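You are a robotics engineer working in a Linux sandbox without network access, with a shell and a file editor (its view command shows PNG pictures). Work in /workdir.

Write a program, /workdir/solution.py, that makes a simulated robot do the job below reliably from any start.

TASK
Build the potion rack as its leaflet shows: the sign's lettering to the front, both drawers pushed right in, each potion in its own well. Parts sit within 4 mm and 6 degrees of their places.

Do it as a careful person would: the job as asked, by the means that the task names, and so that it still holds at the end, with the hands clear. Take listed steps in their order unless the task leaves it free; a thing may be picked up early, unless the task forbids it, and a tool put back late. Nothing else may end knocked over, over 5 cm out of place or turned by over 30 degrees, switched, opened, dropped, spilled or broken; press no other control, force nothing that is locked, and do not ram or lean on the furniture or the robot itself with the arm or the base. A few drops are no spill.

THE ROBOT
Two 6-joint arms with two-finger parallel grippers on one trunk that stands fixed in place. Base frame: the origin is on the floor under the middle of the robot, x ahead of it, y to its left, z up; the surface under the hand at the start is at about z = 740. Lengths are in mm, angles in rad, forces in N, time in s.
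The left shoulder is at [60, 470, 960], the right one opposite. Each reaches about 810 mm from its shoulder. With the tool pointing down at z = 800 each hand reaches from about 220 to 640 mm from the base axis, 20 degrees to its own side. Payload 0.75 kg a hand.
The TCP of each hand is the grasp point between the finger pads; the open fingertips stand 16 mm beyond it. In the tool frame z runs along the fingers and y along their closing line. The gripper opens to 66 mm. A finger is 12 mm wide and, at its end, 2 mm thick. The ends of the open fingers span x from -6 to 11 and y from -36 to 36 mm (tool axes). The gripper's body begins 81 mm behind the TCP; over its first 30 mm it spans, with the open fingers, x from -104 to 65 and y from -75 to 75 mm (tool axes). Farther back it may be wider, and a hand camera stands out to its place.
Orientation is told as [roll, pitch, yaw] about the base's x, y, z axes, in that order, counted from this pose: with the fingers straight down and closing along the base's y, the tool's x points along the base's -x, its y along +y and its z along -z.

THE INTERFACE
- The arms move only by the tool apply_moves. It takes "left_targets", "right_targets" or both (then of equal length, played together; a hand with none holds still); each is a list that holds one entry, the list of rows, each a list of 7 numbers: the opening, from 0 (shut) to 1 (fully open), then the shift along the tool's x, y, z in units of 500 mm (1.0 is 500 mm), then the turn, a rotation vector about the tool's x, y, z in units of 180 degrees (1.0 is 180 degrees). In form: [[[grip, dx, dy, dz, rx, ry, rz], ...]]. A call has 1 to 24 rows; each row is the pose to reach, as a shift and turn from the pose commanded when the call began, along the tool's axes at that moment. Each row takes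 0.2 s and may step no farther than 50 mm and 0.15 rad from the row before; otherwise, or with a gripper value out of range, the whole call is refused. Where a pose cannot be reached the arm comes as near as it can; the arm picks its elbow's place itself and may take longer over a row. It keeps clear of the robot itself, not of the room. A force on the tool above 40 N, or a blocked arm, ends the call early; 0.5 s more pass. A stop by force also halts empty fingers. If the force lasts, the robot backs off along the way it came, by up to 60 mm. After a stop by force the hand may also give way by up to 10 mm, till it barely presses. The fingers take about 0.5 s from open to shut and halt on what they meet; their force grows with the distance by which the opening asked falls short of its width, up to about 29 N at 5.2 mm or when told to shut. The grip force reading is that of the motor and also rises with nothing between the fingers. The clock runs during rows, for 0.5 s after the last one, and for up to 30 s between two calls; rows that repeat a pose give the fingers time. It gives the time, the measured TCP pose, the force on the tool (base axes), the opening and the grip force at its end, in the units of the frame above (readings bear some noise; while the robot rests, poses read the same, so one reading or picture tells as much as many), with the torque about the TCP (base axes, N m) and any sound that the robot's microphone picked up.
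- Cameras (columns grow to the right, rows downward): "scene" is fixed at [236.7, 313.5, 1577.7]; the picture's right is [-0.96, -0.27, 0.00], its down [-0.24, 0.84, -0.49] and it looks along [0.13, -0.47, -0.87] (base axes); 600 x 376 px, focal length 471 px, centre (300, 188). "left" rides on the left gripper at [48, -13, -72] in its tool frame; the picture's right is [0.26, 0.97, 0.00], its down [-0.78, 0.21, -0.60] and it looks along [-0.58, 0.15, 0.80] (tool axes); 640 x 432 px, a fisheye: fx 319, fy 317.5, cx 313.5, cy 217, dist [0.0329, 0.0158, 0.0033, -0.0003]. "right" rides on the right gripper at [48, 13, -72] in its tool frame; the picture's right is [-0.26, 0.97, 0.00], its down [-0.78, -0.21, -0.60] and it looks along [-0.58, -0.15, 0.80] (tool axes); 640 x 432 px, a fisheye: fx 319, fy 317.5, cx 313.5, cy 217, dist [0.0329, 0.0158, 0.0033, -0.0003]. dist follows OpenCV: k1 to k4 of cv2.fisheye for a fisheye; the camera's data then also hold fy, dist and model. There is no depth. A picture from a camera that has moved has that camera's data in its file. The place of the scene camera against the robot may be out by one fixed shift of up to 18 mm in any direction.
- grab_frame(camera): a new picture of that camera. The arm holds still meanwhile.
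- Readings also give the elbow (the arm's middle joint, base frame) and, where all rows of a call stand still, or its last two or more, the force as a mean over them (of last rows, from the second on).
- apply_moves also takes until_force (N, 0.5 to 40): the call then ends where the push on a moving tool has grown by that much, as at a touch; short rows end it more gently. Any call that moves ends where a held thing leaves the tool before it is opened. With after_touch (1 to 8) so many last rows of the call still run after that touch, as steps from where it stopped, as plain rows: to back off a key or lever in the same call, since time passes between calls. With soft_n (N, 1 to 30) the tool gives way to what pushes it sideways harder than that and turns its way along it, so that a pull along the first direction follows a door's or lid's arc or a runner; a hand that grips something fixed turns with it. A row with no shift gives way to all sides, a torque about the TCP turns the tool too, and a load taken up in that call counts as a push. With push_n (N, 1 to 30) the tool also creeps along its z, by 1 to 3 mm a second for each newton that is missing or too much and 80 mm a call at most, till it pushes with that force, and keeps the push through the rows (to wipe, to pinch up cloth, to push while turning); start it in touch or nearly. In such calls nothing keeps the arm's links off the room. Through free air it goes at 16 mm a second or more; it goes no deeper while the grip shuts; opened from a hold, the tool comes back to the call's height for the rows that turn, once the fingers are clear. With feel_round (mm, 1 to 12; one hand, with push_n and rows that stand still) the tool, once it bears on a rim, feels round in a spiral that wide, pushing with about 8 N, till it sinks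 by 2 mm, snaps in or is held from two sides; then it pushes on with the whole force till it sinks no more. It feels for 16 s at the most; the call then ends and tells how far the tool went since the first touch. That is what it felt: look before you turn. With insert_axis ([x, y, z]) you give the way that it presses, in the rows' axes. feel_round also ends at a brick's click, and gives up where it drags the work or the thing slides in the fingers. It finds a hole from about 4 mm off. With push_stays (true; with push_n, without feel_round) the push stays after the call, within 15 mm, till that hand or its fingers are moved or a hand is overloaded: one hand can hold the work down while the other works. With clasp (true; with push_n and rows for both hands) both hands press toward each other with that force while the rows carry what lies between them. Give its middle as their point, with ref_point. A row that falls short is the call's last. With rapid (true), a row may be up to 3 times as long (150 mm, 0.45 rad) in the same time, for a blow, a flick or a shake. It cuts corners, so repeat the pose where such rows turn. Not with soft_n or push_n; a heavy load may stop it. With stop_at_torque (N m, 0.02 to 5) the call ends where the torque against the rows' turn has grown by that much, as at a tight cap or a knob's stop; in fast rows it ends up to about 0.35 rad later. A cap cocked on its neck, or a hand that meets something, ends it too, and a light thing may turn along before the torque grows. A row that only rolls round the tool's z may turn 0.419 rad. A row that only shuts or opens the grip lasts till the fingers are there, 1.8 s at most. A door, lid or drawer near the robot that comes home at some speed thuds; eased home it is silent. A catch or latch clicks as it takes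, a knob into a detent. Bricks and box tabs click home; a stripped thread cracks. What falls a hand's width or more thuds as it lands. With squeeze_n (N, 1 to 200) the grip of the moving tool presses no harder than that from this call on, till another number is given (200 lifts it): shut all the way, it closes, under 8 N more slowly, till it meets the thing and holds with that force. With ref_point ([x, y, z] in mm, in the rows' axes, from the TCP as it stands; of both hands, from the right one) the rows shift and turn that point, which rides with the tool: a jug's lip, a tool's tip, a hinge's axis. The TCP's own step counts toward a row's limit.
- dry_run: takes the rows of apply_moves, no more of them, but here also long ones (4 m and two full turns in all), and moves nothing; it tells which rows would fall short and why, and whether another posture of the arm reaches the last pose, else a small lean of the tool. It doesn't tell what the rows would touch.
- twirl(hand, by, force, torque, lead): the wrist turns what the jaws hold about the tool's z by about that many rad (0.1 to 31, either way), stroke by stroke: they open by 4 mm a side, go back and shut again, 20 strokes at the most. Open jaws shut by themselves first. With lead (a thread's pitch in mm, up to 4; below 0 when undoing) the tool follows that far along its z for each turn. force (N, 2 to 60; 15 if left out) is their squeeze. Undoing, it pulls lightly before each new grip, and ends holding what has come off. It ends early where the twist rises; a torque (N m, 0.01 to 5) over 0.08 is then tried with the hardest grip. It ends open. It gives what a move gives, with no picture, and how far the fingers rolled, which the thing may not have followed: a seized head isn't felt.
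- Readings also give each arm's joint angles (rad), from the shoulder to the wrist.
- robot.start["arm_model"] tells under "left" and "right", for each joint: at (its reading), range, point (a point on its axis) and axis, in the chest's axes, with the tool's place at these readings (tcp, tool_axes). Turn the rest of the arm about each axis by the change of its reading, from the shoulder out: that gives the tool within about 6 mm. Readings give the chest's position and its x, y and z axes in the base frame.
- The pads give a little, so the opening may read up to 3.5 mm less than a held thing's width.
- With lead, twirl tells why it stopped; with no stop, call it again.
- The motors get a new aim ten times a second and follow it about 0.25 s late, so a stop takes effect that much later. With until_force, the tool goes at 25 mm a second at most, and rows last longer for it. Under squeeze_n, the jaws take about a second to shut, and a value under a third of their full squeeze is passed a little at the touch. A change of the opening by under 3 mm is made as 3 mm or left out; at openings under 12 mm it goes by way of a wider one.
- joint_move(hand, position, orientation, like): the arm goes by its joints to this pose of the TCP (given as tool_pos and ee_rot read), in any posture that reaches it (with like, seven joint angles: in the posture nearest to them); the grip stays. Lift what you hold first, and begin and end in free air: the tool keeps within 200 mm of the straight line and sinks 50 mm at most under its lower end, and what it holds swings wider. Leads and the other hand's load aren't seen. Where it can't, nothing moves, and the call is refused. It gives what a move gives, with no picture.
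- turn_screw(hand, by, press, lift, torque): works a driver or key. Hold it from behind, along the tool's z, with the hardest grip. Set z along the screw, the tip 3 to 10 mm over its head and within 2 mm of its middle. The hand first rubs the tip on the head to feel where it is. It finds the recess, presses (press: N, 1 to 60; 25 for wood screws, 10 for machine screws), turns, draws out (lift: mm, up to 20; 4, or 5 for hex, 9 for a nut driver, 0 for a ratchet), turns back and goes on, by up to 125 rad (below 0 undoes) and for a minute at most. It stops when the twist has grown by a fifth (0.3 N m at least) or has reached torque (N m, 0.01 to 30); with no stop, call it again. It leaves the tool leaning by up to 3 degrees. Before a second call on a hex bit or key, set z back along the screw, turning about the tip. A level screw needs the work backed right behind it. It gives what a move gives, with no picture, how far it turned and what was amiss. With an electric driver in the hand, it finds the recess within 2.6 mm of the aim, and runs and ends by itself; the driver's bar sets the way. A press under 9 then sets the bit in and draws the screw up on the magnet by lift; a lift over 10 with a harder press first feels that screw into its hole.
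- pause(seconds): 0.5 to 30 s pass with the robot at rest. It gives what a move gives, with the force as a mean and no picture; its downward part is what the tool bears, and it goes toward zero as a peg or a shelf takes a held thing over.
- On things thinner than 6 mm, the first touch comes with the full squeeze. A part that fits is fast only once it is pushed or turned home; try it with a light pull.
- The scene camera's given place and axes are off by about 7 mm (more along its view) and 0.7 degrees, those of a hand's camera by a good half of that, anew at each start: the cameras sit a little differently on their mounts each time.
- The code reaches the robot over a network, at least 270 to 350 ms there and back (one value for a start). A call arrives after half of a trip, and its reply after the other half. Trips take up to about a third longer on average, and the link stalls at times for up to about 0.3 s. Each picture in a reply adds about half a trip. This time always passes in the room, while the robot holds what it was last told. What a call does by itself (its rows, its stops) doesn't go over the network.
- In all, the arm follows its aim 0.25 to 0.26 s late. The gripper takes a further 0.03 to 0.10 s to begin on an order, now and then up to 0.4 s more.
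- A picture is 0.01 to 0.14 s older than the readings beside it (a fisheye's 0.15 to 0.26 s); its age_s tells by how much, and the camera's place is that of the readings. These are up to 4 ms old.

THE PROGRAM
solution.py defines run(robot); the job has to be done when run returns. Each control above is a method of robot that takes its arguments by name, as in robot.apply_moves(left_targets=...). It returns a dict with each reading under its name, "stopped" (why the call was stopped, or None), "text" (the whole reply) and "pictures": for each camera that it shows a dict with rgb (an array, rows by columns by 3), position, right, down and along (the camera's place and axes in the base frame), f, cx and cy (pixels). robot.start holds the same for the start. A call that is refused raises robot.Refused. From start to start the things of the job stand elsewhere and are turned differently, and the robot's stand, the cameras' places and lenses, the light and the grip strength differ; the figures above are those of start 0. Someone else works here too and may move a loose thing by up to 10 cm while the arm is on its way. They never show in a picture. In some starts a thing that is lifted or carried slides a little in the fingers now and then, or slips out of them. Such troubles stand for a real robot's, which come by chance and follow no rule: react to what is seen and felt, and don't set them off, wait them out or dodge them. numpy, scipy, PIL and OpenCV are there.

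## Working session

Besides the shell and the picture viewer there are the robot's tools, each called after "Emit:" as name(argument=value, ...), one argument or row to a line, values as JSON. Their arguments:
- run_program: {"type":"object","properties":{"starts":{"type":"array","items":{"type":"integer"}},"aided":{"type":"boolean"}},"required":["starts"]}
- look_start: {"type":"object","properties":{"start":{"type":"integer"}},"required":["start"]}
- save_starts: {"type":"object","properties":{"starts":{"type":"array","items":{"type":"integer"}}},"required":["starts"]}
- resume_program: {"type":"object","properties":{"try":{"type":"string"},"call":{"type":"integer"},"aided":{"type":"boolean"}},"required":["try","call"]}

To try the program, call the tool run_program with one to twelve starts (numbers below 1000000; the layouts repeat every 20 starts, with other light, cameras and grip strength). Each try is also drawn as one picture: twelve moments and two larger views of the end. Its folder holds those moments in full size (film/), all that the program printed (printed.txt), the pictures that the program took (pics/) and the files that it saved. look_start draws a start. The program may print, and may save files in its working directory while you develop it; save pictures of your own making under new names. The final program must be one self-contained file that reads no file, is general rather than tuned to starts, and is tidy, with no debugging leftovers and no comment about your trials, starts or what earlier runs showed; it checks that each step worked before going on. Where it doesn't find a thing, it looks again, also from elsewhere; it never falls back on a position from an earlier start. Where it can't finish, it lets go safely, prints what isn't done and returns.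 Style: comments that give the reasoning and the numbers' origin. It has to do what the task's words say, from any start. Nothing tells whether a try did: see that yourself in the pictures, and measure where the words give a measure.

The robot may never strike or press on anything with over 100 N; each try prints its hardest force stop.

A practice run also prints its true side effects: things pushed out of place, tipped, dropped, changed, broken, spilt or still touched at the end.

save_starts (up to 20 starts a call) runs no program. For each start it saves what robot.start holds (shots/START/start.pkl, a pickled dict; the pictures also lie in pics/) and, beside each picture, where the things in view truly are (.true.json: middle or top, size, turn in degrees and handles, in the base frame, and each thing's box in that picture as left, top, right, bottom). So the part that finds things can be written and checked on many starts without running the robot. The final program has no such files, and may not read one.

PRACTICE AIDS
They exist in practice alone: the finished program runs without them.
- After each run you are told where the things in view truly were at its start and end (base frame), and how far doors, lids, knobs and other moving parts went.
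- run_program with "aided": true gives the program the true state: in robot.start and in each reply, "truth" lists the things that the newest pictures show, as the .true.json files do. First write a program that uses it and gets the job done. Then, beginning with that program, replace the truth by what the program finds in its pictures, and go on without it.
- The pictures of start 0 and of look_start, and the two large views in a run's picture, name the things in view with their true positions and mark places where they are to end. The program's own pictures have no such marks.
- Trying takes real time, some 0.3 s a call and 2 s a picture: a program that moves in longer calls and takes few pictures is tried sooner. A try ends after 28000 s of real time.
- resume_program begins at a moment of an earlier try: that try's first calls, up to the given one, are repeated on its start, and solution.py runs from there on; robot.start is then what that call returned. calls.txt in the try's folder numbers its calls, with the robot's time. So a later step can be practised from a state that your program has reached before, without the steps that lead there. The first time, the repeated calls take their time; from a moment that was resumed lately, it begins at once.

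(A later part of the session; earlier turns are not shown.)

```bash
cd /workdir && ls src exp tmp | head -150 && wc -l src/*.py
```

```text
exp:
all1.py
ctl.py
dev.py
drop.py
drop2.py
one.py
plates.py
probe.py
side1.py
signlook.py
snap.py
survey.py
t1.py
trace.py

src:
a_geom.py
b_shapes.py
c_vision.py
d_arm.py
e_bench.py
f_plan.py
g_route.py
h_places.py
i_act.py
j_find.py
k_seat.py
l_stock.py
m_job.py

tmp:
a.png
a.txt
awk.py
b.png
b.txt
c.png
cal.py
cases.py
chain.py
col.py
d.png
dark.py
dense.py
det.py
det2.py
det3.py
det4.py
det5.py
drag.py
gba.py
gcount.py
inhand.py
inhand2.py
leaf.py
m.jpg
m.png
m0.png
m18.png
m9.png
mat.py
o.png
o.txt
o1
o1.txt
o2
o2.txt
p1.txt
p19.py
p2.txt
pba.py
pl.py
plan.py
pot.py
r23.py
r24.py
reseek.py
s1.txt
s2.txt
s305.png
s358.png
s394.png
seatstat.py
signrect.py
sim.py
simA.txt
simB.txt
snaps.py
src_ctx10a
src_ctx10b
src_ctx11a
src_ctx11b
src_ctx11c
src_ctx6
src_ctx7
src_ctx8
src_ctx9a
sv.py
t.py
t1.py
t2.py
v.png
views0.pkl
views1.pkl
views10.pkl
views13.pkl
views15.pkl
views18.pkl
views19.pkl
views2.pkl
views3.pkl
views4.pkl
views6.pkl
views9.pkl
   151 src/a_geom.py
   251 src/b_shapes.py
   389 src/c_vision.py
   208 src/d_arm.py
   187 src/e_bench.py
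   222 src/f_plan.py
   271 src/g_route.py
   116 src/h_places.py
   183 src/i_act.py
   228 src/j_find.py
   163 src/k_seat.py
   180 src/l_stock.py
   194 src/m_job.py
  2743 total
```

```bash
cd /workdir && cat src/f_plan.py src/g_route.py
```

```text
from e_bench import *

# ----------------------------------------------------------------------------
# Grasps, clearances and paths
# ----------------------------------------------------------------------------

PINCH = np.array([4.4, 0, 11])  # the middle of the patch with which the fingertips hold, in the tool's frame
FINGERTIPS = np.array([4.4, 0, 16])
FAR = 25.0  # gaps beyond this aren't worked out
ROOMY = 20.0  # twice what a moving hand strays from its path
JOINT_STEPS = np.array([0.05, 0.05, 0.07, 0.1, 0.1, 0.12])  # rad to a row, which is up to about 35 mm


def gap(shape, where, other, other_where):
    """The distance between two shapes; below 0 where they overlap."""
    relative, least = inv(other_where) @ where, FAR
    if np.linalg.norm(apply(relative, shape.middle) - other.middle) < shape.radius + other.radius + FAR:
        for a, b, a_in_b in (shape, other, relative), (other, shape, inv(relative)):
            points = apply(a_in_b, a.wires)
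            points = points[((points > b.low - FAR) & (points < b.high + FAR)).all(1)]
            least = min(least, b.gaps(points).min(initial=FAR))
    return least


@functools.lru_cache(None)
def hand_shape(hand_sign, opening):
    fingers = [moved(shift(y=side * opening / 2), solid) for side in (-1, 1) for solid in sum(finger_solids(side), [])]
    return Shape([], fingers + palm_solids(hand_sign))


class Grasp:
    """The tool's pose in a part's frame. flaw rates it for carrying, seating_flaw for fitting the part in."""

    def __init__(self, tool, width, flaw, seating_flaw):
        self.tool, self.width, self.flaw, self.seating_flaw = tool, width, flaw, seating_flaw
        self.pinch = apply(tool, PINCH)
        self.wide, self.loose = int(min(width + 18, OPENING)), int(min(width + 8, OPENING))

    def fits(self, width):
        """The pads give, so the opening reads up to 3.5 mm less than the part's width."""
        return max(self.width - 4, 0.6) < width < self.width + 2.5


# Where each kind of part can be pinched: the point, the closing line, the width, and the two flaws.
# Only one of the places that a part's symmetry makes alike is listed.
NEVER = np.inf
PINCHES = {
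    "side": [((x, 0, z), EY, 8, flaw, seating) for x, z, flaw, seating in (
        (-42, 36, 0.8, 3), (-22, 38, 0.3, 0.2), (-4, 40, 0.1, 0), (0, 56, 0, 0.4), (2, 78, 0, 1.5), (20, 44, 0, 0.9),
        (22, 81, 0, 2), (44, 40, 0.3, 3), (44, 70, 0.2, 4), (44, 105, 0.2, 8), (44, 138, 0.3, NEVER))]
    + [((44, y, z), EX, 24, 2 + abs(y) / 3, NEVER) for y in (-3, 0, 3) for z in (112, 135)]
    + [((-52, y, 32), EZ, 36, 3.5, NEVER) for y in (-3, 3)],
    "divider": [((x, 0, z), EY, 8, 0, seating) for x, z, seating in ((0, 32, 0), (-11, 32, 0.2), (-24, 34, 2.5))]
    + [((x, y, z), EZ, width, 3, NEVER) for x, z, width in ((-32, 31.5, 35), (-10, 24.5, 49)) for y in (-3, 3)]
    + [((0, y, 4), EX, 44, 3, NEVER) for y in (-3, 3)],
    "tread": [((0, y, 9), EX, 42, y / 100, y / 25) for y in (0, 10, 20, 35)]
    + [((0, 66, 9), EX, 42, 0.8, NEVER), ((0, 76, 7), EZ, 14, 1, NEVER), ((-12, 0, 7), EZ, 14, 1, 3),
       ((0, 50, 5), EX, 42, 1.5, NEVER)],
    "sign": [((0, y, z), EX, 6, abs(y) / 80, abs(y) / 60)
             for y, z in ((0, 27), (-24, 26), (24, 26), (-48, 25), (48, 25), (-72, 22), (72, 22))]
    + [((x, y, width / 2), EZ, width, 3, NEVER) for x in (-3.5, 3.5) for y, width in ((-42, 38), (0, 40), (42, 38))],
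    "drawer": [((-19, 0, 21), EY, 57, 0.2, 0), ((6, 0, 21), EY, 57, 0, 3)]
    + [((-27.5, y, 27), EX, 5, 0.5, 0.5) for y in (-15, 15)] + [((6, y, 23), EY, 3, 1, NEVER) for y in (-27, 27)]
    + [((6, y, 15.5), EZ, 31, 2, NEVER) for y in (-25, 25)],
    "potion": [((0, 0, 21), EY, 22, 0, 0), ((0, 0, 44), EY, 9.4, 1, 2), ((0, 0, 25), EZ, 50, 3, NEVER)],
}
SYMMETRIES = {"divider": 2, "tread": 2, "potion": 24}  # turns about z that leave a part the same


def pinching(point, across, angles):
    """The tool's poses that shut on a point along a line, coming at it from these angles round that line."""
    for angle, sign in itertools.product(angles, (1, -1)):
        along = rot(across * angle * DEG) @ np.roll(across, 1)
        yield pose(point, np.column_stack([np.cross(sign * across, along), sign * across, along])) @ shift(*-PINCH)


def gets_round(shape, grasp, skew=np.eye(4)):
    """Whether the open hand clears the part, and both fingers meet it as they shut, even if the hand is 3 mm out."""
    def distance(hand, tool):
        return gap(hand, tool, shape, np.eye(4))

    tool = grasp.tool @ skew
    return (all(distance(FINGER_SHAPES[side], tool @ shift(x, side * (grasp.width / 2 - 3), -3)) < 0
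                for side in (-1, 1) for x in (-3, 3))
            and distance(hand_shape(0, int(grasp.width + 3)), grasp.tool) > 0.3
            and all(distance(hand_shape(0, grasp.wide), tool @ shift(z=-back)) > 3.5 for back in (-3, 20, 45)))


@functools.lru_cache(None)
def grasps_of(name):
    """All ways of coming at the pinches in which the hand clears the part itself."""
    # The upper tread goes in between the posts, where a few degrees count.
    angles = np.arange(0, 360, 7.5 if name == "tread" else 15)
    found = [Grasp(tool, width, *flaws) for point, across, width, *flaws in PINCHES[name.split()[-1]]
             for tool in pinching(point, across, angles)]
    found = [grasp for grasp in found if gets_round(SHAPES[name], grasp)]
    if name == "tread":
        # With one finger in a well, the hand stays in front of the posts and can lean, which gives more reach.
        found += [Grasp(tool, 11.5, 1.5, 2) for y in (-WELL_Y, WELL_Y)
                  for tool in pinching((-15.2, y, 13), EX, (250, 255, 270, 285, 290))]
    return found


def symmetries_of(name):
    count = SYMMETRIES.get(name.split()[-1], 1)
    return [turn(EZ, 360 * k / count) for k in range(count)]


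def posture_flaw(arm, tools):
    """Rates the postures for a stack of tool poses; infinite where the arm can't work in them."""
    tools = shift(*-arm.error.state[12:15]) @ tools
    q = arm.kinematics.joints(tools) - arm.error.state[:6]
    stretch, wrist = arm.kinematics.stretch(tools), q[..., 4] / DEG
    margin = np.minimum(q - arm.kinematics.limits[:, 0], arm.kinematics.limits[:, 1] - q).min(-1)
    # The arm is straight at 606 mm. A straight wrist is singular, and a folded one nears the forearm.
    flaw = (np.maximum(stretch - 555, 0) / 25) ** 2 + (np.maximum(45 - wrist, 0) / 12) ** 2
    flaw = flaw + (np.maximum(wrist - 92, 0) / 12) ** 2 + 0.1 * q[..., 3] ** 2 + 0.03 * q[..., 5] ** 2
    return np.where((stretch < 598) & (wrist > 22) & (wrist < 112) & (margin > 0.12), flaw, np.inf)


def crowding(arm, opening, tools, obstacles):
    """Rates how near the hand comes to the obstacles in these poses; infinite where it would touch."""
    shape, flaw = hand_shape(arm.kinematics.hand_sign, opening), 0.0
    for body in obstacles:
        where = body.pose
        least = min(gap(shape, tool, body.shape, where) for tool in tools)
        if least < 1:
            return np.inf
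        # Within 3.5 mm the hand's error may make it graze, which is harmless on the board and the plinth.
        nearness = (max(12 - least, 0) / 5) ** 2 + 3 * max(3.5 - least, 0)
        flaw += nearness * (0.3 if body.name in ("board", "plinth") else 1)
    return flaw


def forearm_points(arm, q):
    points = arm.kinematics.frames(q + arm.error.state[:6])[0] + arm.error.state[12:15]
    return np.linspace(points[2], points[3], 8)


def room_at(bench, arm, q):
    """The least gap between the arm, with what it holds, and all else."""
    tool, other = arm.error.true_pose(q), bench.other(arm)
    moving = [(hand_shape(arm.kinematics.hand_sign, int(max(arm.opening, arm.width))), tool)]
    if arm.held:
        moving.append((arm.held.shape, tool @ arm.held.local))
    obstacles = bench.obstacles(arm.held) + other.bodies
    least = min(gap(*mover, body.shape, body.pose) for mover in moving for body in obstacles)
    # A forearm is taken as 40 mm in radius.
    own, others = forearm_points(arm, q), forearm_points(other, other.q)
    least = min([least, np.linalg.norm(own[:, None] - others, axis=2).min() - 80]
                + [shape.gaps(apply(inv(where), others)).min() - 40 for shape, where in moving]
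                + [body.shape.gaps(apply(inv(body.pose), own)).min() - 40 for body in obstacles])
    return least


def raised(arm, q, height):
    """The posture so much higher, drawn in toward the shoulder as far as the reach asks for."""
    tool = shift(z=height) @ arm.kinematics.tool(q)
    inward = unit((arm.kinematics.shoulder - apply(tool, (0, 0, -HAND))) * (1, 1, 0))
    for _ in range(30):
        if arm.kinematics.stretch(tool) > 590:
            tool = shift(*8 * inward) @ tool
    return arm.kinematics.joints(tool)


def way_out(bench, arm, q):
    """The posture 35 mm on, in the direction that gives the most room; the same one if none gives more."""
    tool, options = arm.kinematics.tool(q), [(4 * min(room_at(bench, arm, q), ROOMY) + 2, q)]
    back = -tool[:3, 2]
    for direction in (EZ, back, unit(EZ + back), unit(EZ - EX), -EX) if arm.held else (back, unit(EZ + back), EZ):
        if options[0][0] < 4 * ROOMY:
            tools = np.array([shift(*mm * direction) @ tool for mm in (5, 12, 22, 35)])
            postures = arm.kinematics.joints(tools)
            if arm.kinematics.stretch(tools).max() < 600:
                options.append((sum(min(room_at(bench, arm, p), ROOMY) for p in postures) - len(options), postures[-1]))
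    return best_rated(options)[1]


def plan_path(bench, arm, goal):
    """Postures, one to a row, that lead to the goal posture: straight if there is room, else over the top."""
    def distance(a, b):
        mm, degrees = apart(arm.kinematics.tool(a), arm.kinematics.tool(b))
        return mm + 1.5 * degrees  # a degree moves the far end of a part by 1.5 mm

    def room(q, wanted, growth):
        """The room at a posture, or None if it is too little. Near the path's ends it need only grow from theirs."""
        needed = min(wanted, *(own - 1 + growth * distance(q, end) for end, own in ends))
        found = room_at(bench, arm, q) if q[4] > 0.25 else -np.inf
        return found if found >= needed else None

    def rows(corners, *needs):
        coarse = [start]
        for a, b in zip(corners, corners[1:]):
            coarse.extend(np.linspace(a, b, int(np.ceil(np.abs((b - a) / JOINT_STEPS).max())) + 1)[1:])
        rooms = {0: ends[0][1]}
        for k in 1 + random.permutation(len(coarse) - 1):
            rooms[k] = room(coarse[k], *needs)
            if rooms[k] is None:
                return None
        # The less room, the shorter the rows: the arm then strays less, and no corner slips between two checks.
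        path = []
        for k, (a, b) in enumerate(zip(coarse, coarse[1:])):
            least = min(rooms[k], rooms[k + 1])
            steps = np.linspace(a, b, int(distance(a, b) / max(1.2 * least, 8)) + 2 if least < FAR else 2)[1:]
            if any(room(q, *needs) is None for q in steps[:-1]):
                return None
            path.extend(steps)
        return path or [goal]

    random, start, limits = np.random.default_rng(0), arm.q, arm.kinematics.limits
    ends = [(q, room_at(bench, arm, q)) for q in (start, goal)]
    outs = [way_out(bench, arm, q) for q in (start, goal)]
    heights = sorted(itertools.product((0, 50, 110, 180), repeat=2), key=sum)
    for wanted, growth, strays in (ROOMY, 0.25, 0), (ROOMY, 0.25, 1), (14, 0.15, 0), (14, 0.1, 3), (8, 0.04, 3):
        for rises, _ in itertools.product(heights, range(max(strays, 1))):
            first, last = (raised(arm, q, rise) if rise else q for q, rise in zip(outs, rises))
            stray = (first + last) / 2 + random.normal((0, -0.3, 0, 0, 0, 0), (0.25, 0.2, 0.25, 0.4, 0.3, 0.7))
            corners = np.array([start, outs[0], first, stray if strays else first, last, outs[1], goal])
            if ((corners[2:] > limits[:, 0]) & (corners[2:] < limits[:, 1])).all():
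                if path := rows(corners, wanted, growth):
                    return path
    return None
from f_plan import *

# ----------------------------------------------------------------------------
# Which hand takes a part how, and whether it has to change hands on the way
# ----------------------------------------------------------------------------

LIFT = 35.0  # clears the 12 mm rails and the 14 mm slots with room to spare
STAND_OFF = 60.0  # from so far back along the fingers the camera has the whole pinch in view
NEAR_OFF = 26.0  # the last stop: the fingertips are still outside the part
PEEP = 50  # an opening at which the camera sees well between the fingers
STANDS_ALONE = ("tread", "drawer", "potion")


class Hold:
    """An arm with a grasp. The part is relabelled by twin, one of its symmetries; way is how it is fitted in.

    skew is the tool's departure from the grasp before the fingers shut.
    """

    def __init__(self, flaw, arm, grasp, twin=np.eye(4), way=None, skew=np.eye(4)):
        self.flaw, self.arm, self.grasp, self.twin, self.way, self.skew = flaw, arm, grasp, twin, way, skew


def best_holds(bench, part, where, pairs, ways, opening):
    """For each pair of arm and grasp, the best twin and way at this pose of the part; best first.

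    A way's steps are displacements, in the part's axes: the hand carries the part through them, and it
    comes or goes with open fingers at the last one.
    """
    obstacles, holds = bench.obstacles(part), []
    options = list(itertools.product(symmetries_of(part.name), ways))
    twins = np.array([twin for twin, _ in options])
    passing = np.array([[where @ step for step in way.steps] for _, way in options])
    backs = np.array([shift(z=-back) for back in (0, 25, STAND_OFF)])
    for arm, grasp in pairs:
        tools = twins @ grasp.tool
        carried = passing @ tools[:, None]
        free = carried[:, -1:] @ backs
        flaws = posture_flaw(arm, np.concatenate([free, carried[:, :-1]], 1))
        flaws = (flaws.max(1) + flaws[:, 0]) / 2 + [way.flaw(arm, apply(twin, grasp.pinch)) for twin, way in options]
        best = Hold(np.inf, arm, grasp)
        for k in np.argsort(flaws)[:12]:
            if flaws[k] < best.flaw - 0.1:
                flaw = flaws[k] + crowding(arm, getattr(grasp, opening), free[k], obstacles)
                if flaw < best.flaw:
                    flaw += crowding(arm, int(grasp.width), carried[k, :-1], obstacles) / 2
                if flaw < best.flaw:
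                    best = Hold(flaw, arm, grasp, *options[k])
        if best.flaw < np.inf:
            best.flaw += 1.5 * part.failures[arm, grasp]
            holds.append(best)
    return sorted(holds, key=lambda hold: hold.flaw)


class Upward:
    def __init__(self, where):
        self.steps = [inv(where) @ shift(z=LIFT) @ where, np.eye(4)]

    def flaw(self, arm, pinch):
        return 0.0


def pickups(bench, part, where, pairs=None):
    pairs = pairs or list(itertools.product(bench.arms, grasps_of(part.name)))
    holds = best_holds(bench, part, where, pairs, [Upward(where)], "wide")
    for hold in holds:
        hold.flaw += hold.grasp.flaw
    return sorted(holds, key=lambda hold: hold.flaw)


def awkward_pickup(bench, part, count=30000):
    """For a part that lies where the usual grasps can't get at it: the best of many drawn round them, or None.

    The fingers open less and may come askew, as the pads square the part up when they shut. The leaflet,
    which stands up to 65 mm behind the room that is kept for it, is given 25 mm less.
    """
    def strays(*deviations):
        twists = RANDOM.normal(0, deviations, (count, 6)) * (1, 1, 1, DEG, DEG, DEG)
        return twists, np.array([shift(*PINCH) @ from_twist(twist) @ shift(*-PINCH) for twist in twists])

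    obstacles = [body for body in bench.obstacles(part) if body is not bench.surroundings]
    obstacles.append(Body("surroundings", shift(25), SHAPES["surroundings"], bench.plinth))
    usual, twins = RANDOM.choice(grasps_of(part.name), count), RANDOM.choice(symmetries_of(part.name), count)
    squared = np.array([grasp.tool for grasp in usual]) @ strays(14, 0, 4, 0, 6, 0)[1]
    angles, skews = strays(0, 0, 0, 13, 0, 7)
    tools = part.pose @ twins @ squared @ skews
    passing = np.stack([tools @ shift(z=-back) for back in (0, 25, STAND_OFF)] + [shift(z=LIFT) @ tools], 1)
    flaws = np.array([posture_flaw(arm, passing).max(1) for arm in bench.arms]) + ((angles / (10 * DEG)) ** 2).sum(1)
    flaws[:, tools[:, 2, 2] > 0] = np.inf
    best = Hold(np.inf, None, None)
    for side, k in zip(*np.unravel_index(np.argsort(flaws, None), flaws.shape)):
        arm, grasp = bench.arms[side], Grasp(squared[k], usual[k].width, usual[k].flaw, usual[k].seating_flaw)
        grasp.wide -= 5
        if flaws[side, k] >= best.flaw:
            break
        if gets_round(part.shape, grasp, skews[k]):
            flaw = flaws[side, k] + crowding(arm, grasp.wide, passing[k, :3], obstacles)
            if flaw < best.flaw:
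                best = Hold(flaw, arm, grasp, twins[k], skew=skews[k])
    return best if best.arm else None


def useful_drags(bench, part):
    """The shifts by which a part can slide to where a usual grasp gets at it, the shortest first."""
    def room(drag):
        """With the part 3 mm up, what it lies on doesn't count."""
        return min(gap(part.shape, shift(*drag + 3 * EZ) @ part.pose, body.shape, body.pose)
                   for body in bench.obstacles(part))

    needed = min(room(0 * EX), 2) - 1.5
    for mm in (30, 60, 120) * bool(apply(part.pose, part.shape.corners)[:, 2].min() < BOARD_LEVEL + PLINTH_TOP + 5):
        drags = [rot(EZ * angle * DEG) @ EX * mm for angle in range(0, 360, 30)]
        drags = [drag for drag in drags if all(room(drag * k / mm) > needed for k in range(6, mm + 1, 6))]
        options = [(holds[0].flaw, drag) for drag in drags if (holds := pickups(bench, part, shift(*drag) @ part.pose))]
        yield from (drag for _, drag in sorted(options, key=lambda option: option[0]))


def plan_drag(bench, part):
    """An arm, its tool's pose on top of the part, and the drag; or three times None.

    The part is touched at its middle or ahead of it, so that it follows straight.
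    """
    obstacles, best = bench.obstacles(part), (np.inf, None, None)
    for drag in useful_drags(bench, part):
        steps = STAND_OFF * EZ, *np.linspace(4 * EZ, drag + 4 * EZ, 4)
        for ahead in 0, 35, 70:
            above = apply(part.pose, part.shape.wires.mean(0)) + ahead * unit(drag) + 200 * EZ
            depth = part.shape.cast(apply(inv(part.pose), above), -part.pose[2:3, :3])[0][0]
            tilts = RANDOM.normal(0, (0.3, 0.3, 0), (20 * (depth < np.inf), 3))
            for arm, tilt, yaw in itertools.product(bench.arms, tilts, range(0, 360, 30)):
                tool = pose(above - depth * EZ, rot(tilt) @ rot(EZ * yaw * DEG) @ FINGERS_DOWN) @ shift(*-FINGERTIPS)
                tools = np.array([shift(*step) @ tool for step in steps])
                flaw = posture_flaw(arm, tools).max() + 10 * tilt @ tilt + ahead / 50
                if flaw < best[0]:
                    flaw += crowding(arm, 0, tools, obstacles) + crowding(arm, PEEP, tools[:1], obstacles)
                    best = cheapest([best, (flaw, arm, tool)])
        if best[1]:
            return *best[1:], drag
    return None, None, None


def seatings(bench, part, place, pairs):
    pairs = [(arm, grasp) for arm, grasp in pairs if grasp.seating_flaw < NEVER]
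    holds = best_holds(bench, part, place.pose, pairs, place.ways, "loose")
    for hold in holds:
        hold.flaw += hold.grasp.seating_flaw
    return sorted(holds, key=lambda hold: hold.flaw)


def meeting(bench, part, giver, taker, twin):
    """The best pose of the part in the air for passing it on, with its flaw; None if the hands would clash."""
    given, taken = giver.grasp.tool, twin @ taker.grasp.tool
    hands = [hand_shape(hold.arm.kinematics.hand_sign, hold.grasp.wide) for hold in (giver, taker)]
    room = min(gap(hands[0], given @ shift(z=-a), hands[1], taken @ shift(z=-b)) for a, b in ((0, 0), (25, 0), (0, 25)))
    if room < 12 or given[:3, 2] @ taken[:3, 2] > 0.45:
        return None
    # The hands come from their own sides. The turn about the line between them and the place are free.
    across = unit(given[:3, 2] - taken[:3, 2]) * giver.arm.kinematics.hand_sign
    other = unit(np.cross(across, np.roll(given[:3, 1], 1) + 0.1 * given[:3, 0]))
    centred = inv(pose((given[:3, 3] + taken[:3, 3]) / 2, np.column_stack([other, across, np.cross(other, across)])))
    wheres = np.array([shift(x, y, z) @ turn(EX, roll) @ turn(EY, angle) @ centred
                       for x, y, z, roll, angle in itertools.product((300, 360, 420), (-60, 0, 60), (900, 950, 1000),
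                                                                     (-25, 0, 25), range(0, 360, 30))])
    flaws = (wheres[:, 2, 3] - 900) / 500 + (max(20 - room, 0) / 5) ** 2
    for hold, tool in (giver, given), (taker, taken):
        flaws = flaws + np.maximum(*(posture_flaw(hold.arm, wheres @ tool @ shift(z=-back)) for back in (0, STAND_OFF)))
    for k in np.argsort(flaws)[:60]:
        moving = [(part.shape, wheres[k])] + [(hand, wheres[k] @ tool @ shift(z=-back))
                                              for hand, tool in zip(hands, (given, taken)) for back in (0, STAND_OFF)]
        if flaws[k] < np.inf and all(gap(*mover, body.shape, body.pose) >= FAR
                                     for mover in moving for body in bench.obstacles(part)):
            return flaws[k], wheres[k]
    return None


def free_spots(bench, part):
    """Upright poses on the board that leave the part well clear of all else, the handiest first."""
    yaws = {"tread": (0, 30, 60, 90, 120, 150), "drawer": (0, 60, -60)}.get(part.name, (0,))
    spots = [bench.board.pose @ shift(x, y) @ turn(EZ, yaw)
             for x in range(-155, 0, 15) for y in range(-300, 301, 30) for yaw in yaws]
    spots.sort(key=lambda spot: np.hypot(spot[0, 3] - 330, spot[1, 3]))
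    board = bench.board.shape
    for spot in spots:
        corners = apply(inv(bench.board.pose) @ spot, part.shape.corners)[:, :2]
        if ((corners > board.low[:2] + 3) & (corners < board.high[:2] - 3)).all() and all(
                gap(part.shape, spot, body.shape, body.pose) > 18 for body in bench.things[1:] if body is not part):
            if gap(part.shape, shift(z=4) @ spot, board, bench.board.pose) > 3.9:
                yield spot


class Route:
    """The next moves for a part: its first hold, then straight to its seat, to the other hand or to a spot."""

    def __init__(self, flaw, first, seat=None, taker=None, meeting=None, spot=None):
        self.flaw, self.first, self.seat, self.taker, self.meeting, self.spot = flaw, first, seat, taker, meeting, spot


def direct_route(firsts, seats):
    seat_of = {(seat.arm, seat.grasp): seat for seat in seats}
    routes = [Route(first.flaw + seat.flaw, first, seat=seat) for first in firsts
              if (seat := seat_of.get((first.arm, first.grasp)))]
    return min(routes, key=lambda route: route.flaw, default=Route(np.inf, None))


def route_by_spot(bench, part, firsts, seats, best):
    """Improves on the best route by setting the part down and taking it anew."""
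    def leg(holds, spot):
        before = {(hold.arm, hold.grasp): hold for hold in holds}
        options = [(there.flaw + before[there.arm, there.grasp].flaw, before[there.arm, there.grasp], there.twin)
                   for there in pickups(bench, part, spot, list(before))]
        return cheapest(options, (np.inf, None, None))

    if part.kind in STANDS_ALONE and best.flaw > firsts[0].flaw + seats[0].flaw + 3:
        firsts, seats = ([hold for arm in bench.arms for hold in [h for h in holds if h.arm is arm][:count]]
                         for holds, count in ((firsts, 8 if best.first else 40), (seats, 8)))
        for spot in itertools.islice(free_spots(bench, part), 30):
            flaw, first, twin = leg(firsts, spot)
            if flaw + seats[0].flaw + 3 < best.flaw and (flaw := flaw + leg(seats, spot)[0] + 3) < best.flaw:
                best = Route(flaw, first, spot=spot @ twin)
    return best


def route_by_hands(bench, part, firsts, seats, best):
    """Improves on the best route by passing the part to the other hand. That counts as a larger flaw than a spot."""
    pairs = sorted((first.flaw + seat.flaw + 4, k, n) for k, first in enumerate(firsts[:150])
                   for n, seat in enumerate(seats) if first.arm is not seat.arm)
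    twins, met = symmetries_of(part.name), 0
    for flaw, k, n in pairs[:3000]:
        for twin in twins[::max(len(twins) // 4, 1)] if flaw < best.flaw and met < 25 else ():
            found = meeting(bench, part, firsts[k], seats[n], twin)
            met += found is not None
            if found and flaw + found[0] < best.flaw:
                taker = Hold(0.0, seats[n].arm, seats[n].grasp, twin)
                best = Route(flaw + found[0], firsts[k], taker=taker, meeting=found[1])
    return best


def best_route(bench, part, firsts, seats):
    best = route_by_spot(bench, part, firsts, seats, direct_route(firsts, seats))
    return route_by_hands(bench, part, firsts, seats, best)


def relay_route(bench, part, firsts, seats):
    """The last resort: the other hand takes the part anyhow, so long as a route leads on from there."""
    best, met = Route(np.inf, None), 0
    takers = [(first, Hold(first.flaw + grasp.flaw + 1.5 * part.failures[arm, grasp], arm, grasp, twin))
              for first in firsts[:12] for arm in bench.arms if arm is not first.arm
              for grasp in grasps_of(part.name) for twin in symmetries_of(part.name)[:2]]
    for k in np.argsort([taker.flaw for _, taker in takers] + RANDOM.uniform(0, 2, len(takers)))[:1500]:
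        first, taker = takers[k]
        found = meeting(bench, part, first, taker, taker.twin)
        if found and taker.flaw + found[0] + 4 < best.flaw:
            flaw, met = found[0] + 4 + best_route(bench, part, [taker], seats).flaw, met + 1
            if flaw < best.flaw:
                best = Route(flaw, first, taker=taker, meeting=found[1])
            if met >= (6 if best.first else 25):
                break
    return best


def plan_route(bench, part, place):
    """The best route from where the part is, lying or held, or None."""
    pairs = list(itertools.product(bench.arms, grasps_of(part.name)))
    held = [(arm, arm.grasp) for arm in bench.arms if arm.held is part]
    firsts = [Hold(0.0, *pair) for pair in held] or pickups(bench, part, part.pose)
    seats = seatings(bench, part, place, pairs + held)
    for plan in (best_route, relay_route) if firsts and seats else ():
        route = plan(bench, part, firsts, seats)
        if route.first:
            return route
    return None
```

```bash
cd /workdir && cat src/i_act.py tmp/sim.py
```

```text
from h_places import *

# ----------------------------------------------------------------------------
# Taking a part, passing it on and setting it down
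# ----------------------------------------------------------------------------


def travel(bench, arm, tool):
    """Brings the hand to a true pose along a path that clears everything."""
    arm.resync()
    path = plan_path(bench, arm, arm.error.joints_for(tool))
    if path is None:
        raise NoWay(f"no free path for the {arm.name} arm")
    arm.trim[:] = 0
    arm.play(path)


def park(bench, arm):
    """High and off to its own side, out of the other arm's way."""
    parked = pose(arm.kinematics.shoulder + (250, -20 * arm.kinematics.hand_sign, 60), FINGERS_DOWN)
    if apart(arm.hand.pose, parked)[0] > 60:
        travel(bench, arm, parked)


def viewpoint(bench, arm, target, direction, distance):
    """The rating and the tool's pose for a view of the target from about that direction and distance."""
    random = np.random.default_rng(0)
    strays = random.normal(0, 0.25, (60, 3)) * np.linspace(0, 1.5, 60)[:, None]
    directions = unit(unit(np.asarray(direction, float)) + strays)
    cameras = []
    for along in directions:
        right = unit(np.cross(along, (0.1, 1, 0)))
        camera = pose(target - along * distance, np.column_stack([right, np.cross(along, right), along]))
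        cameras += [camera @ turn(EZ, roll) for roll in range(0, 360, 20)]
    # The fingers fill the lower half of the picture, so the target is put 15 degrees above the middle.
    tools = np.array(cameras) @ turn(EX, -15) @ inv(arm.camera.local)
    flaws = posture_flaw(arm, tools) + 10 * (1 - np.array(cameras)[:, :3, 2] @ directions[0])
    for k in np.argsort(flaws)[:40]:
        if flaws[k] < np.inf and room_at(bench, arm, arm.error.joints_for(tools[k])) > 22:
            return flaws[k], tools[k]
    return np.inf, None


def sight(bench, arm, part):
    bench.look(arm, part)
    if bench.astray:
        raise Mishap(f"the {arm.name} hand's camera doesn't see the rack where it was")
    for other in bench.parts:
        if other.doubtful and (other is part or other.place):
            raise Mishap(f"the {other.name} isn't where it was")


def close_on(bench, part, hold):
    """Comes at the part along the fingers, checking its place twice on the way, and shuts them on it."""
    arm, grasp = hold.arm, hold.grasp

    def tool(back):
        return part.pose @ hold.twin @ grasp.tool @ hold.skew @ shift(z=-back)

    arm.opening = grasp.wide
    part.failures[arm, grasp] += 1  # until it has worked
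    planned = tool(0)
    travel(bench, arm, tool(STAND_OFF))
    for _ in range(2):
        sight(bench, arm, part)
        moved_off = max(np.divide(apart(planned, tool(0)), (8, 8))) > 1
        if part.parent is None and (moved_off or any(other.doubtful for other in bench.parts)):
            raise Mishap(f"things have moved, so the grasp of the {part.name} has to be planned anew")
        if part.support[0] < 10:
            raise Mishap(f"the {arm.name} hand's camera can't see the {part.name}")
        arm.settle(tool(NEAR_OFF), 1.5, 1.0, 3)
    arm.move(tool(0), 8)
    if apart(arm.hand.pose, tool(0))[0] < 6:
        arm.settle(tool(0), 1.5, 1.0, 2)
        arm.grip(0)
    if not grasp.fits(arm.width):
        arm.grip(min(arm.width + 6, grasp.wide))
        arm.move(arm.hand.pose @ shift(z=-STAND_OFF), 10)
        raise Mishap(f"the fingers missed the {part.name}")
    part.failures[arm, grasp] -= 1


def hold_fast(part, hold):
    """The pads square the part up. What the hand missed its aim by in their plane remains."""
    arm, pinch = hold.arm, hold.grasp.tool @ shift(*PINCH)
    arm.held, arm.grasp = part, hold.grasp
    missed = to_twist(inv(part.pose @ hold.twin @ pinch) @ arm.hand.pose @ shift(*PINCH)) * (1, 0, 1, 0, 1, 0)
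    part.attach(arm.hand, pinch @ from_twist(missed) @ shift(*-PINCH), PINCH)
    part.leave_place()


def has_slid(arm):
    """Whether the part has left its grasp by more than the plan's clearances allow. If so, notes the real grasp."""
    grasp, real = arm.grasp, inv(arm.held.local)
    if max(np.divide(apart(grasp.tool, real), (4, 5))) < 1:
        return False
    arm.grasp = Grasp(real, grasp.width, grasp.flaw, grasp.seating_flaw)
    return True


def let_go(arm):
    """Opens the fingers a little and draws them back the way they came."""
    part, where = arm.held, arm.held.pose
    arm.held = None
    if part.parent is arm.hand:
        part.lay(where, 1.5, 2)
    arm.grip(arm.grasp.loose)
    arm.move(arm.hand.pose @ shift(z=-STAND_OFF), 10)


def pick_up(bench, part, hold):
    arm = hold.arm
    park(bench, bench.other(arm))
    close_on(bench, part, hold)
    part.origin = part.pose @ hold.twin
    hold_fast(part, hold)
    arm.move(shift(z=LIFT) @ arm.hand.pose, 8)
    sight(bench, arm, part)


def hand_over(bench, part, giver, taker, meeting):
    travel(bench, giver, meeting @ inv(part.local))
    sight(bench, giver, part)
    part.doubt = part.doubt + spread(3, 1, shift(*part.shape.middle))  # the two hands' errors differ by about so much
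    close_on(bench, part, taker)
    hold_fast(part, taker)
    let_go(giver)
    sight(bench, taker.arm, part)
    park(bench, giver)


def put_down(bench, arm, spot):
    part = arm.held
    travel(bench, arm, shift(z=LIFT) @ spot @ inv(part.local))
    sight(bench, arm, part)
    arm.move(shift(z=6) @ spot @ inv(part.local), 10)
    postures = arm.line(spot @ inv(part.local), 2)
    arm.play(postures)
    arm.play(postures[-1:], force=-2 * EZ)
    let_go(arm)
    part.lay(shift(z=spot[2, 3] - part.pose[2, 3]) @ part.pose, 2, 3)
    sight(bench, arm, part)


def lay_aside(bench, arm):
    """Sets a held part down at a free spot, upright if the grasp allows, and else as it hangs where it came from."""
    part = arm.held
    for spot in itertools.islice(free_spots(bench, part), 60 * (part.kind in STANDS_ALONE)):
        for hold in pickups(bench, part, spot, [(arm, arm.grasp)]):
            return put_down(bench, arm, spot @ hold.twin)
    travel(bench, arm, shift(z=LIFT) @ part.origin @ inv(part.local))
    lower_to_touch(arm)
    part.doubtful = True


def drag_clear(bench, part):
    """Drags a part that no grasp gets at into the open, by the shut fingertips on its top. False if there's no way."""
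    arm, tool, drag = plan_drag(bench, part)
    if arm is None:
        return False
    park(bench, bench.other(arm))
    arm.opening, planned = PEEP, part.pose
    travel(bench, arm, shift(z=STAND_OFF) @ tool)
    sight(bench, arm, part)
    arm.grip(0)
    tool = shift(*(part.pose - planned)[:3, 3]) @ tool
    arm.settle(shift(z=8) @ tool, 1.5, 1.0, 3)
    arm.play(arm.line(tool, 3))
    # A dragging hand lags by about 8 mm. The friction of this push stays under the 10 N that shift the board.
    arm.play([arm.q] * 3 + arm.line(shift(*drag + 8 * unit(drag)) @ tool, 4), force=-6 * EZ)
    part.lay(shift(*drag) @ part.pose, 8, 8)
    part.doubtful = True
    arm.move(shift(z=STAND_OFF) @ arm.hand.pose, 10)
    return True


def lower_to_touch(arm):
    """Lowers a held part, however it sits in the fingers, until it bears on something, and lets go."""
    try:
        arm.move(shift(z=BOARD_LEVEL - arm.hand.pose[2, 3]) @ arm.hand.pose, 4, until_force=8)
    except Mishap:
        pass  # that was the touch
    let_go(arm)
"""Whole job with perfect kinematics and no pictures: tests the planners."""
import sys,re,glob
src=''.join(re.sub(r'^from [a-y]_\w+ import \*\n+','',open(f).read(),flags=re.M)+'\n' for f in sorted(glob.glob('/workdir/src/[a-y]_*.py')))
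exec(compile(src,'sol','exec'))
import pickle,json,time
np.set_printoptions(precision=1,suppress=True,linewidth=200)
KIND={'stepped side':'side','drawer divider':'divider','bottle tread':'tread','herb drawer':'drawer','potions sign':'sign'}
def truthpose(t): return shift(t['centre'][0],t['centre'][1],t['foot_top_z'][0])@turn(EZ,t['yaw']+90)
def tw(T): t=to_twist(T);return np.r_[t[:3],t[3:]/DEG]
class Fake:
    def __init__(s,st): s.start=pickle.load(open(f'/workdir/shots/{st}/start.pkl','rb'))
def truth(st):
    th={}
    for c in ['scene','left','right']:
        for t in json.load(open(f'/workdir/shots/{st}/pics/000_{c}.true.json'))['things']: th[(t['name'],tuple(t['centre']))]=t
    return list(th.values())
def setup(st):
    b=Bench(Fake(st));parts=[]
    for t in truth(st):
        n=KIND.get(t['name'],t['name'])
        if n=='potion rack plinth': b.plinth.local=truthpose(t)
        elif n in SHAPES: p=Part(n);p.lay(truthpose(t),.3,.3);parts.append(p)
    if not any(p.name=='divider' for p in parts): p=Part('divider');p.lay(b.plinth.pose@shift(60,148,0),.5,.5);parts.append(p)
    b.parts=parts;b.missing=[];return b
OUT=[]
sits_from_two_sides=lambda b,p,pl:True
def _play(self,postures,force=None,**k):
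    self.q=np.array(postures[-1]);self.read=self.kinematics.tool(self.q);self.hand.local=self.error.true_pose(self.q)
    if not self.held: self.width=self.opening;self.set_fingers(self.width)
Arm.play=_play;Arm.resync=lambda s:None
def _grip(self,o):
    self.opening=o;self.width=o if o else max(getattr(self,'want',1)-1,0);self.set_fingers(self.width)
Arm.grip=_grip
_close=close_on
def close_on(b,p,h): h.arm.want=h.grasp.width;return _close(b,p,h)
def _look(self,arm,part=None,picture=None):
    if part: part.support=(50,1.0)
    if part:
        v=self.view(arm,self.robot.start['pictures'][arm.name]);e=Edges(v,self.bodies,self.things);w=np.minimum(e.contrast/4,1)**2
        n=w[e.owner==self.bodies.index(part)].sum();m=w[np.isin(e.owner,[self.bodies.index(x) for x in self.landmarks])].sum()
        part.seen=n>=10;OUT.append(f'{n:.0f}/{m:.0f}')
Bench.look=_look
def _run(self):
    self.land=None
    for d in (self.way.before(20),self.way.entry,self.way.end):
        self.arm.play([self.arm.error.joints_for(self.tool(d))]);self.bench.look(self.arm,self.part)
    return True
Seating.run=_run
def desc(h,where=None):
    g=h.grasp;s=f"{h.arm.name[0].upper()} {h.flaw:.1f} p{g.pinch.round()}"
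    if where is not None:
        T=where@h.twin@g.tool;s+=f" z{(T[:3,2]*10).round()} c{(T[:3,0]*10).round()} s{h.arm.kinematics.stretch(T):.0f}"
    return re.sub(' +',' ',s.replace('. ',' ').replace('.]',']').replace('-0 ','0 ').replace('[ ','['))
def announce(name,fn):
    old=globals()[name]
    def new(*a,**k):
        OUT.append(fn(*a,**k));return old(*a,**k)
    globals()[name]=new
announce('pick_up',lambda b,p,h:f'PICK {desc(h,p.pose)}')
announce('seat',lambda b,p,h,pl:f'SEAT {desc(h,pl.pose)}')
announce('hand_over',lambda b,p,g,t,m:f'HANDOVER {desc(t,m)}')
announce('put_down',lambda b,a,s:f'PUT {tw(inv(b.plinth.pose)@s)[[0,1,5]]}')
announce('push_drawer',lambda b,d,pl:'PUSH')
def simulate(b,verbose=True):
    import os
    steps=leaflet_steps(b.plinth);res=[]
    for step in steps[:int(os.environ.get("N",9))]:
        for _ in step:
            t=time.time();OUT.clear();before=[p for p in step if not p.part]
            for k in range(8):
                try: advance(b,[p for p in step if not p.part])
                except Mishap as e: OUT.append(f'!!MISHAP {e}');[get_clear(b,a) for a in b.arms]
                except Stuck as e: OUT.append(f'!!STUCK {e}');break
                if any(p.part for p in before): break
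            done=[p for p in before if p.part]
            if not done:
                pl=before[0];p=next((a.held for a in b.arms if a.held),None) or next(p for p in b.parts if p.name==pl.name and not p.place)
                for a in b.arms: a.held=None
                p.lay(pl.pose,.3,.3);settle_in(p,pl);done=[pl];OUT.append('!!FORCED')
            print(f'{done[0].title:13s} {time.time()-t:3.0f}s',*OUT,flush=True)
if __name__=='__main__':
    for st in map(int,sys.argv[1:]):
        b=setup(st);print('--- start',st,b.plinth.pose[:2,3],len(b.parts));simulate(b)
```

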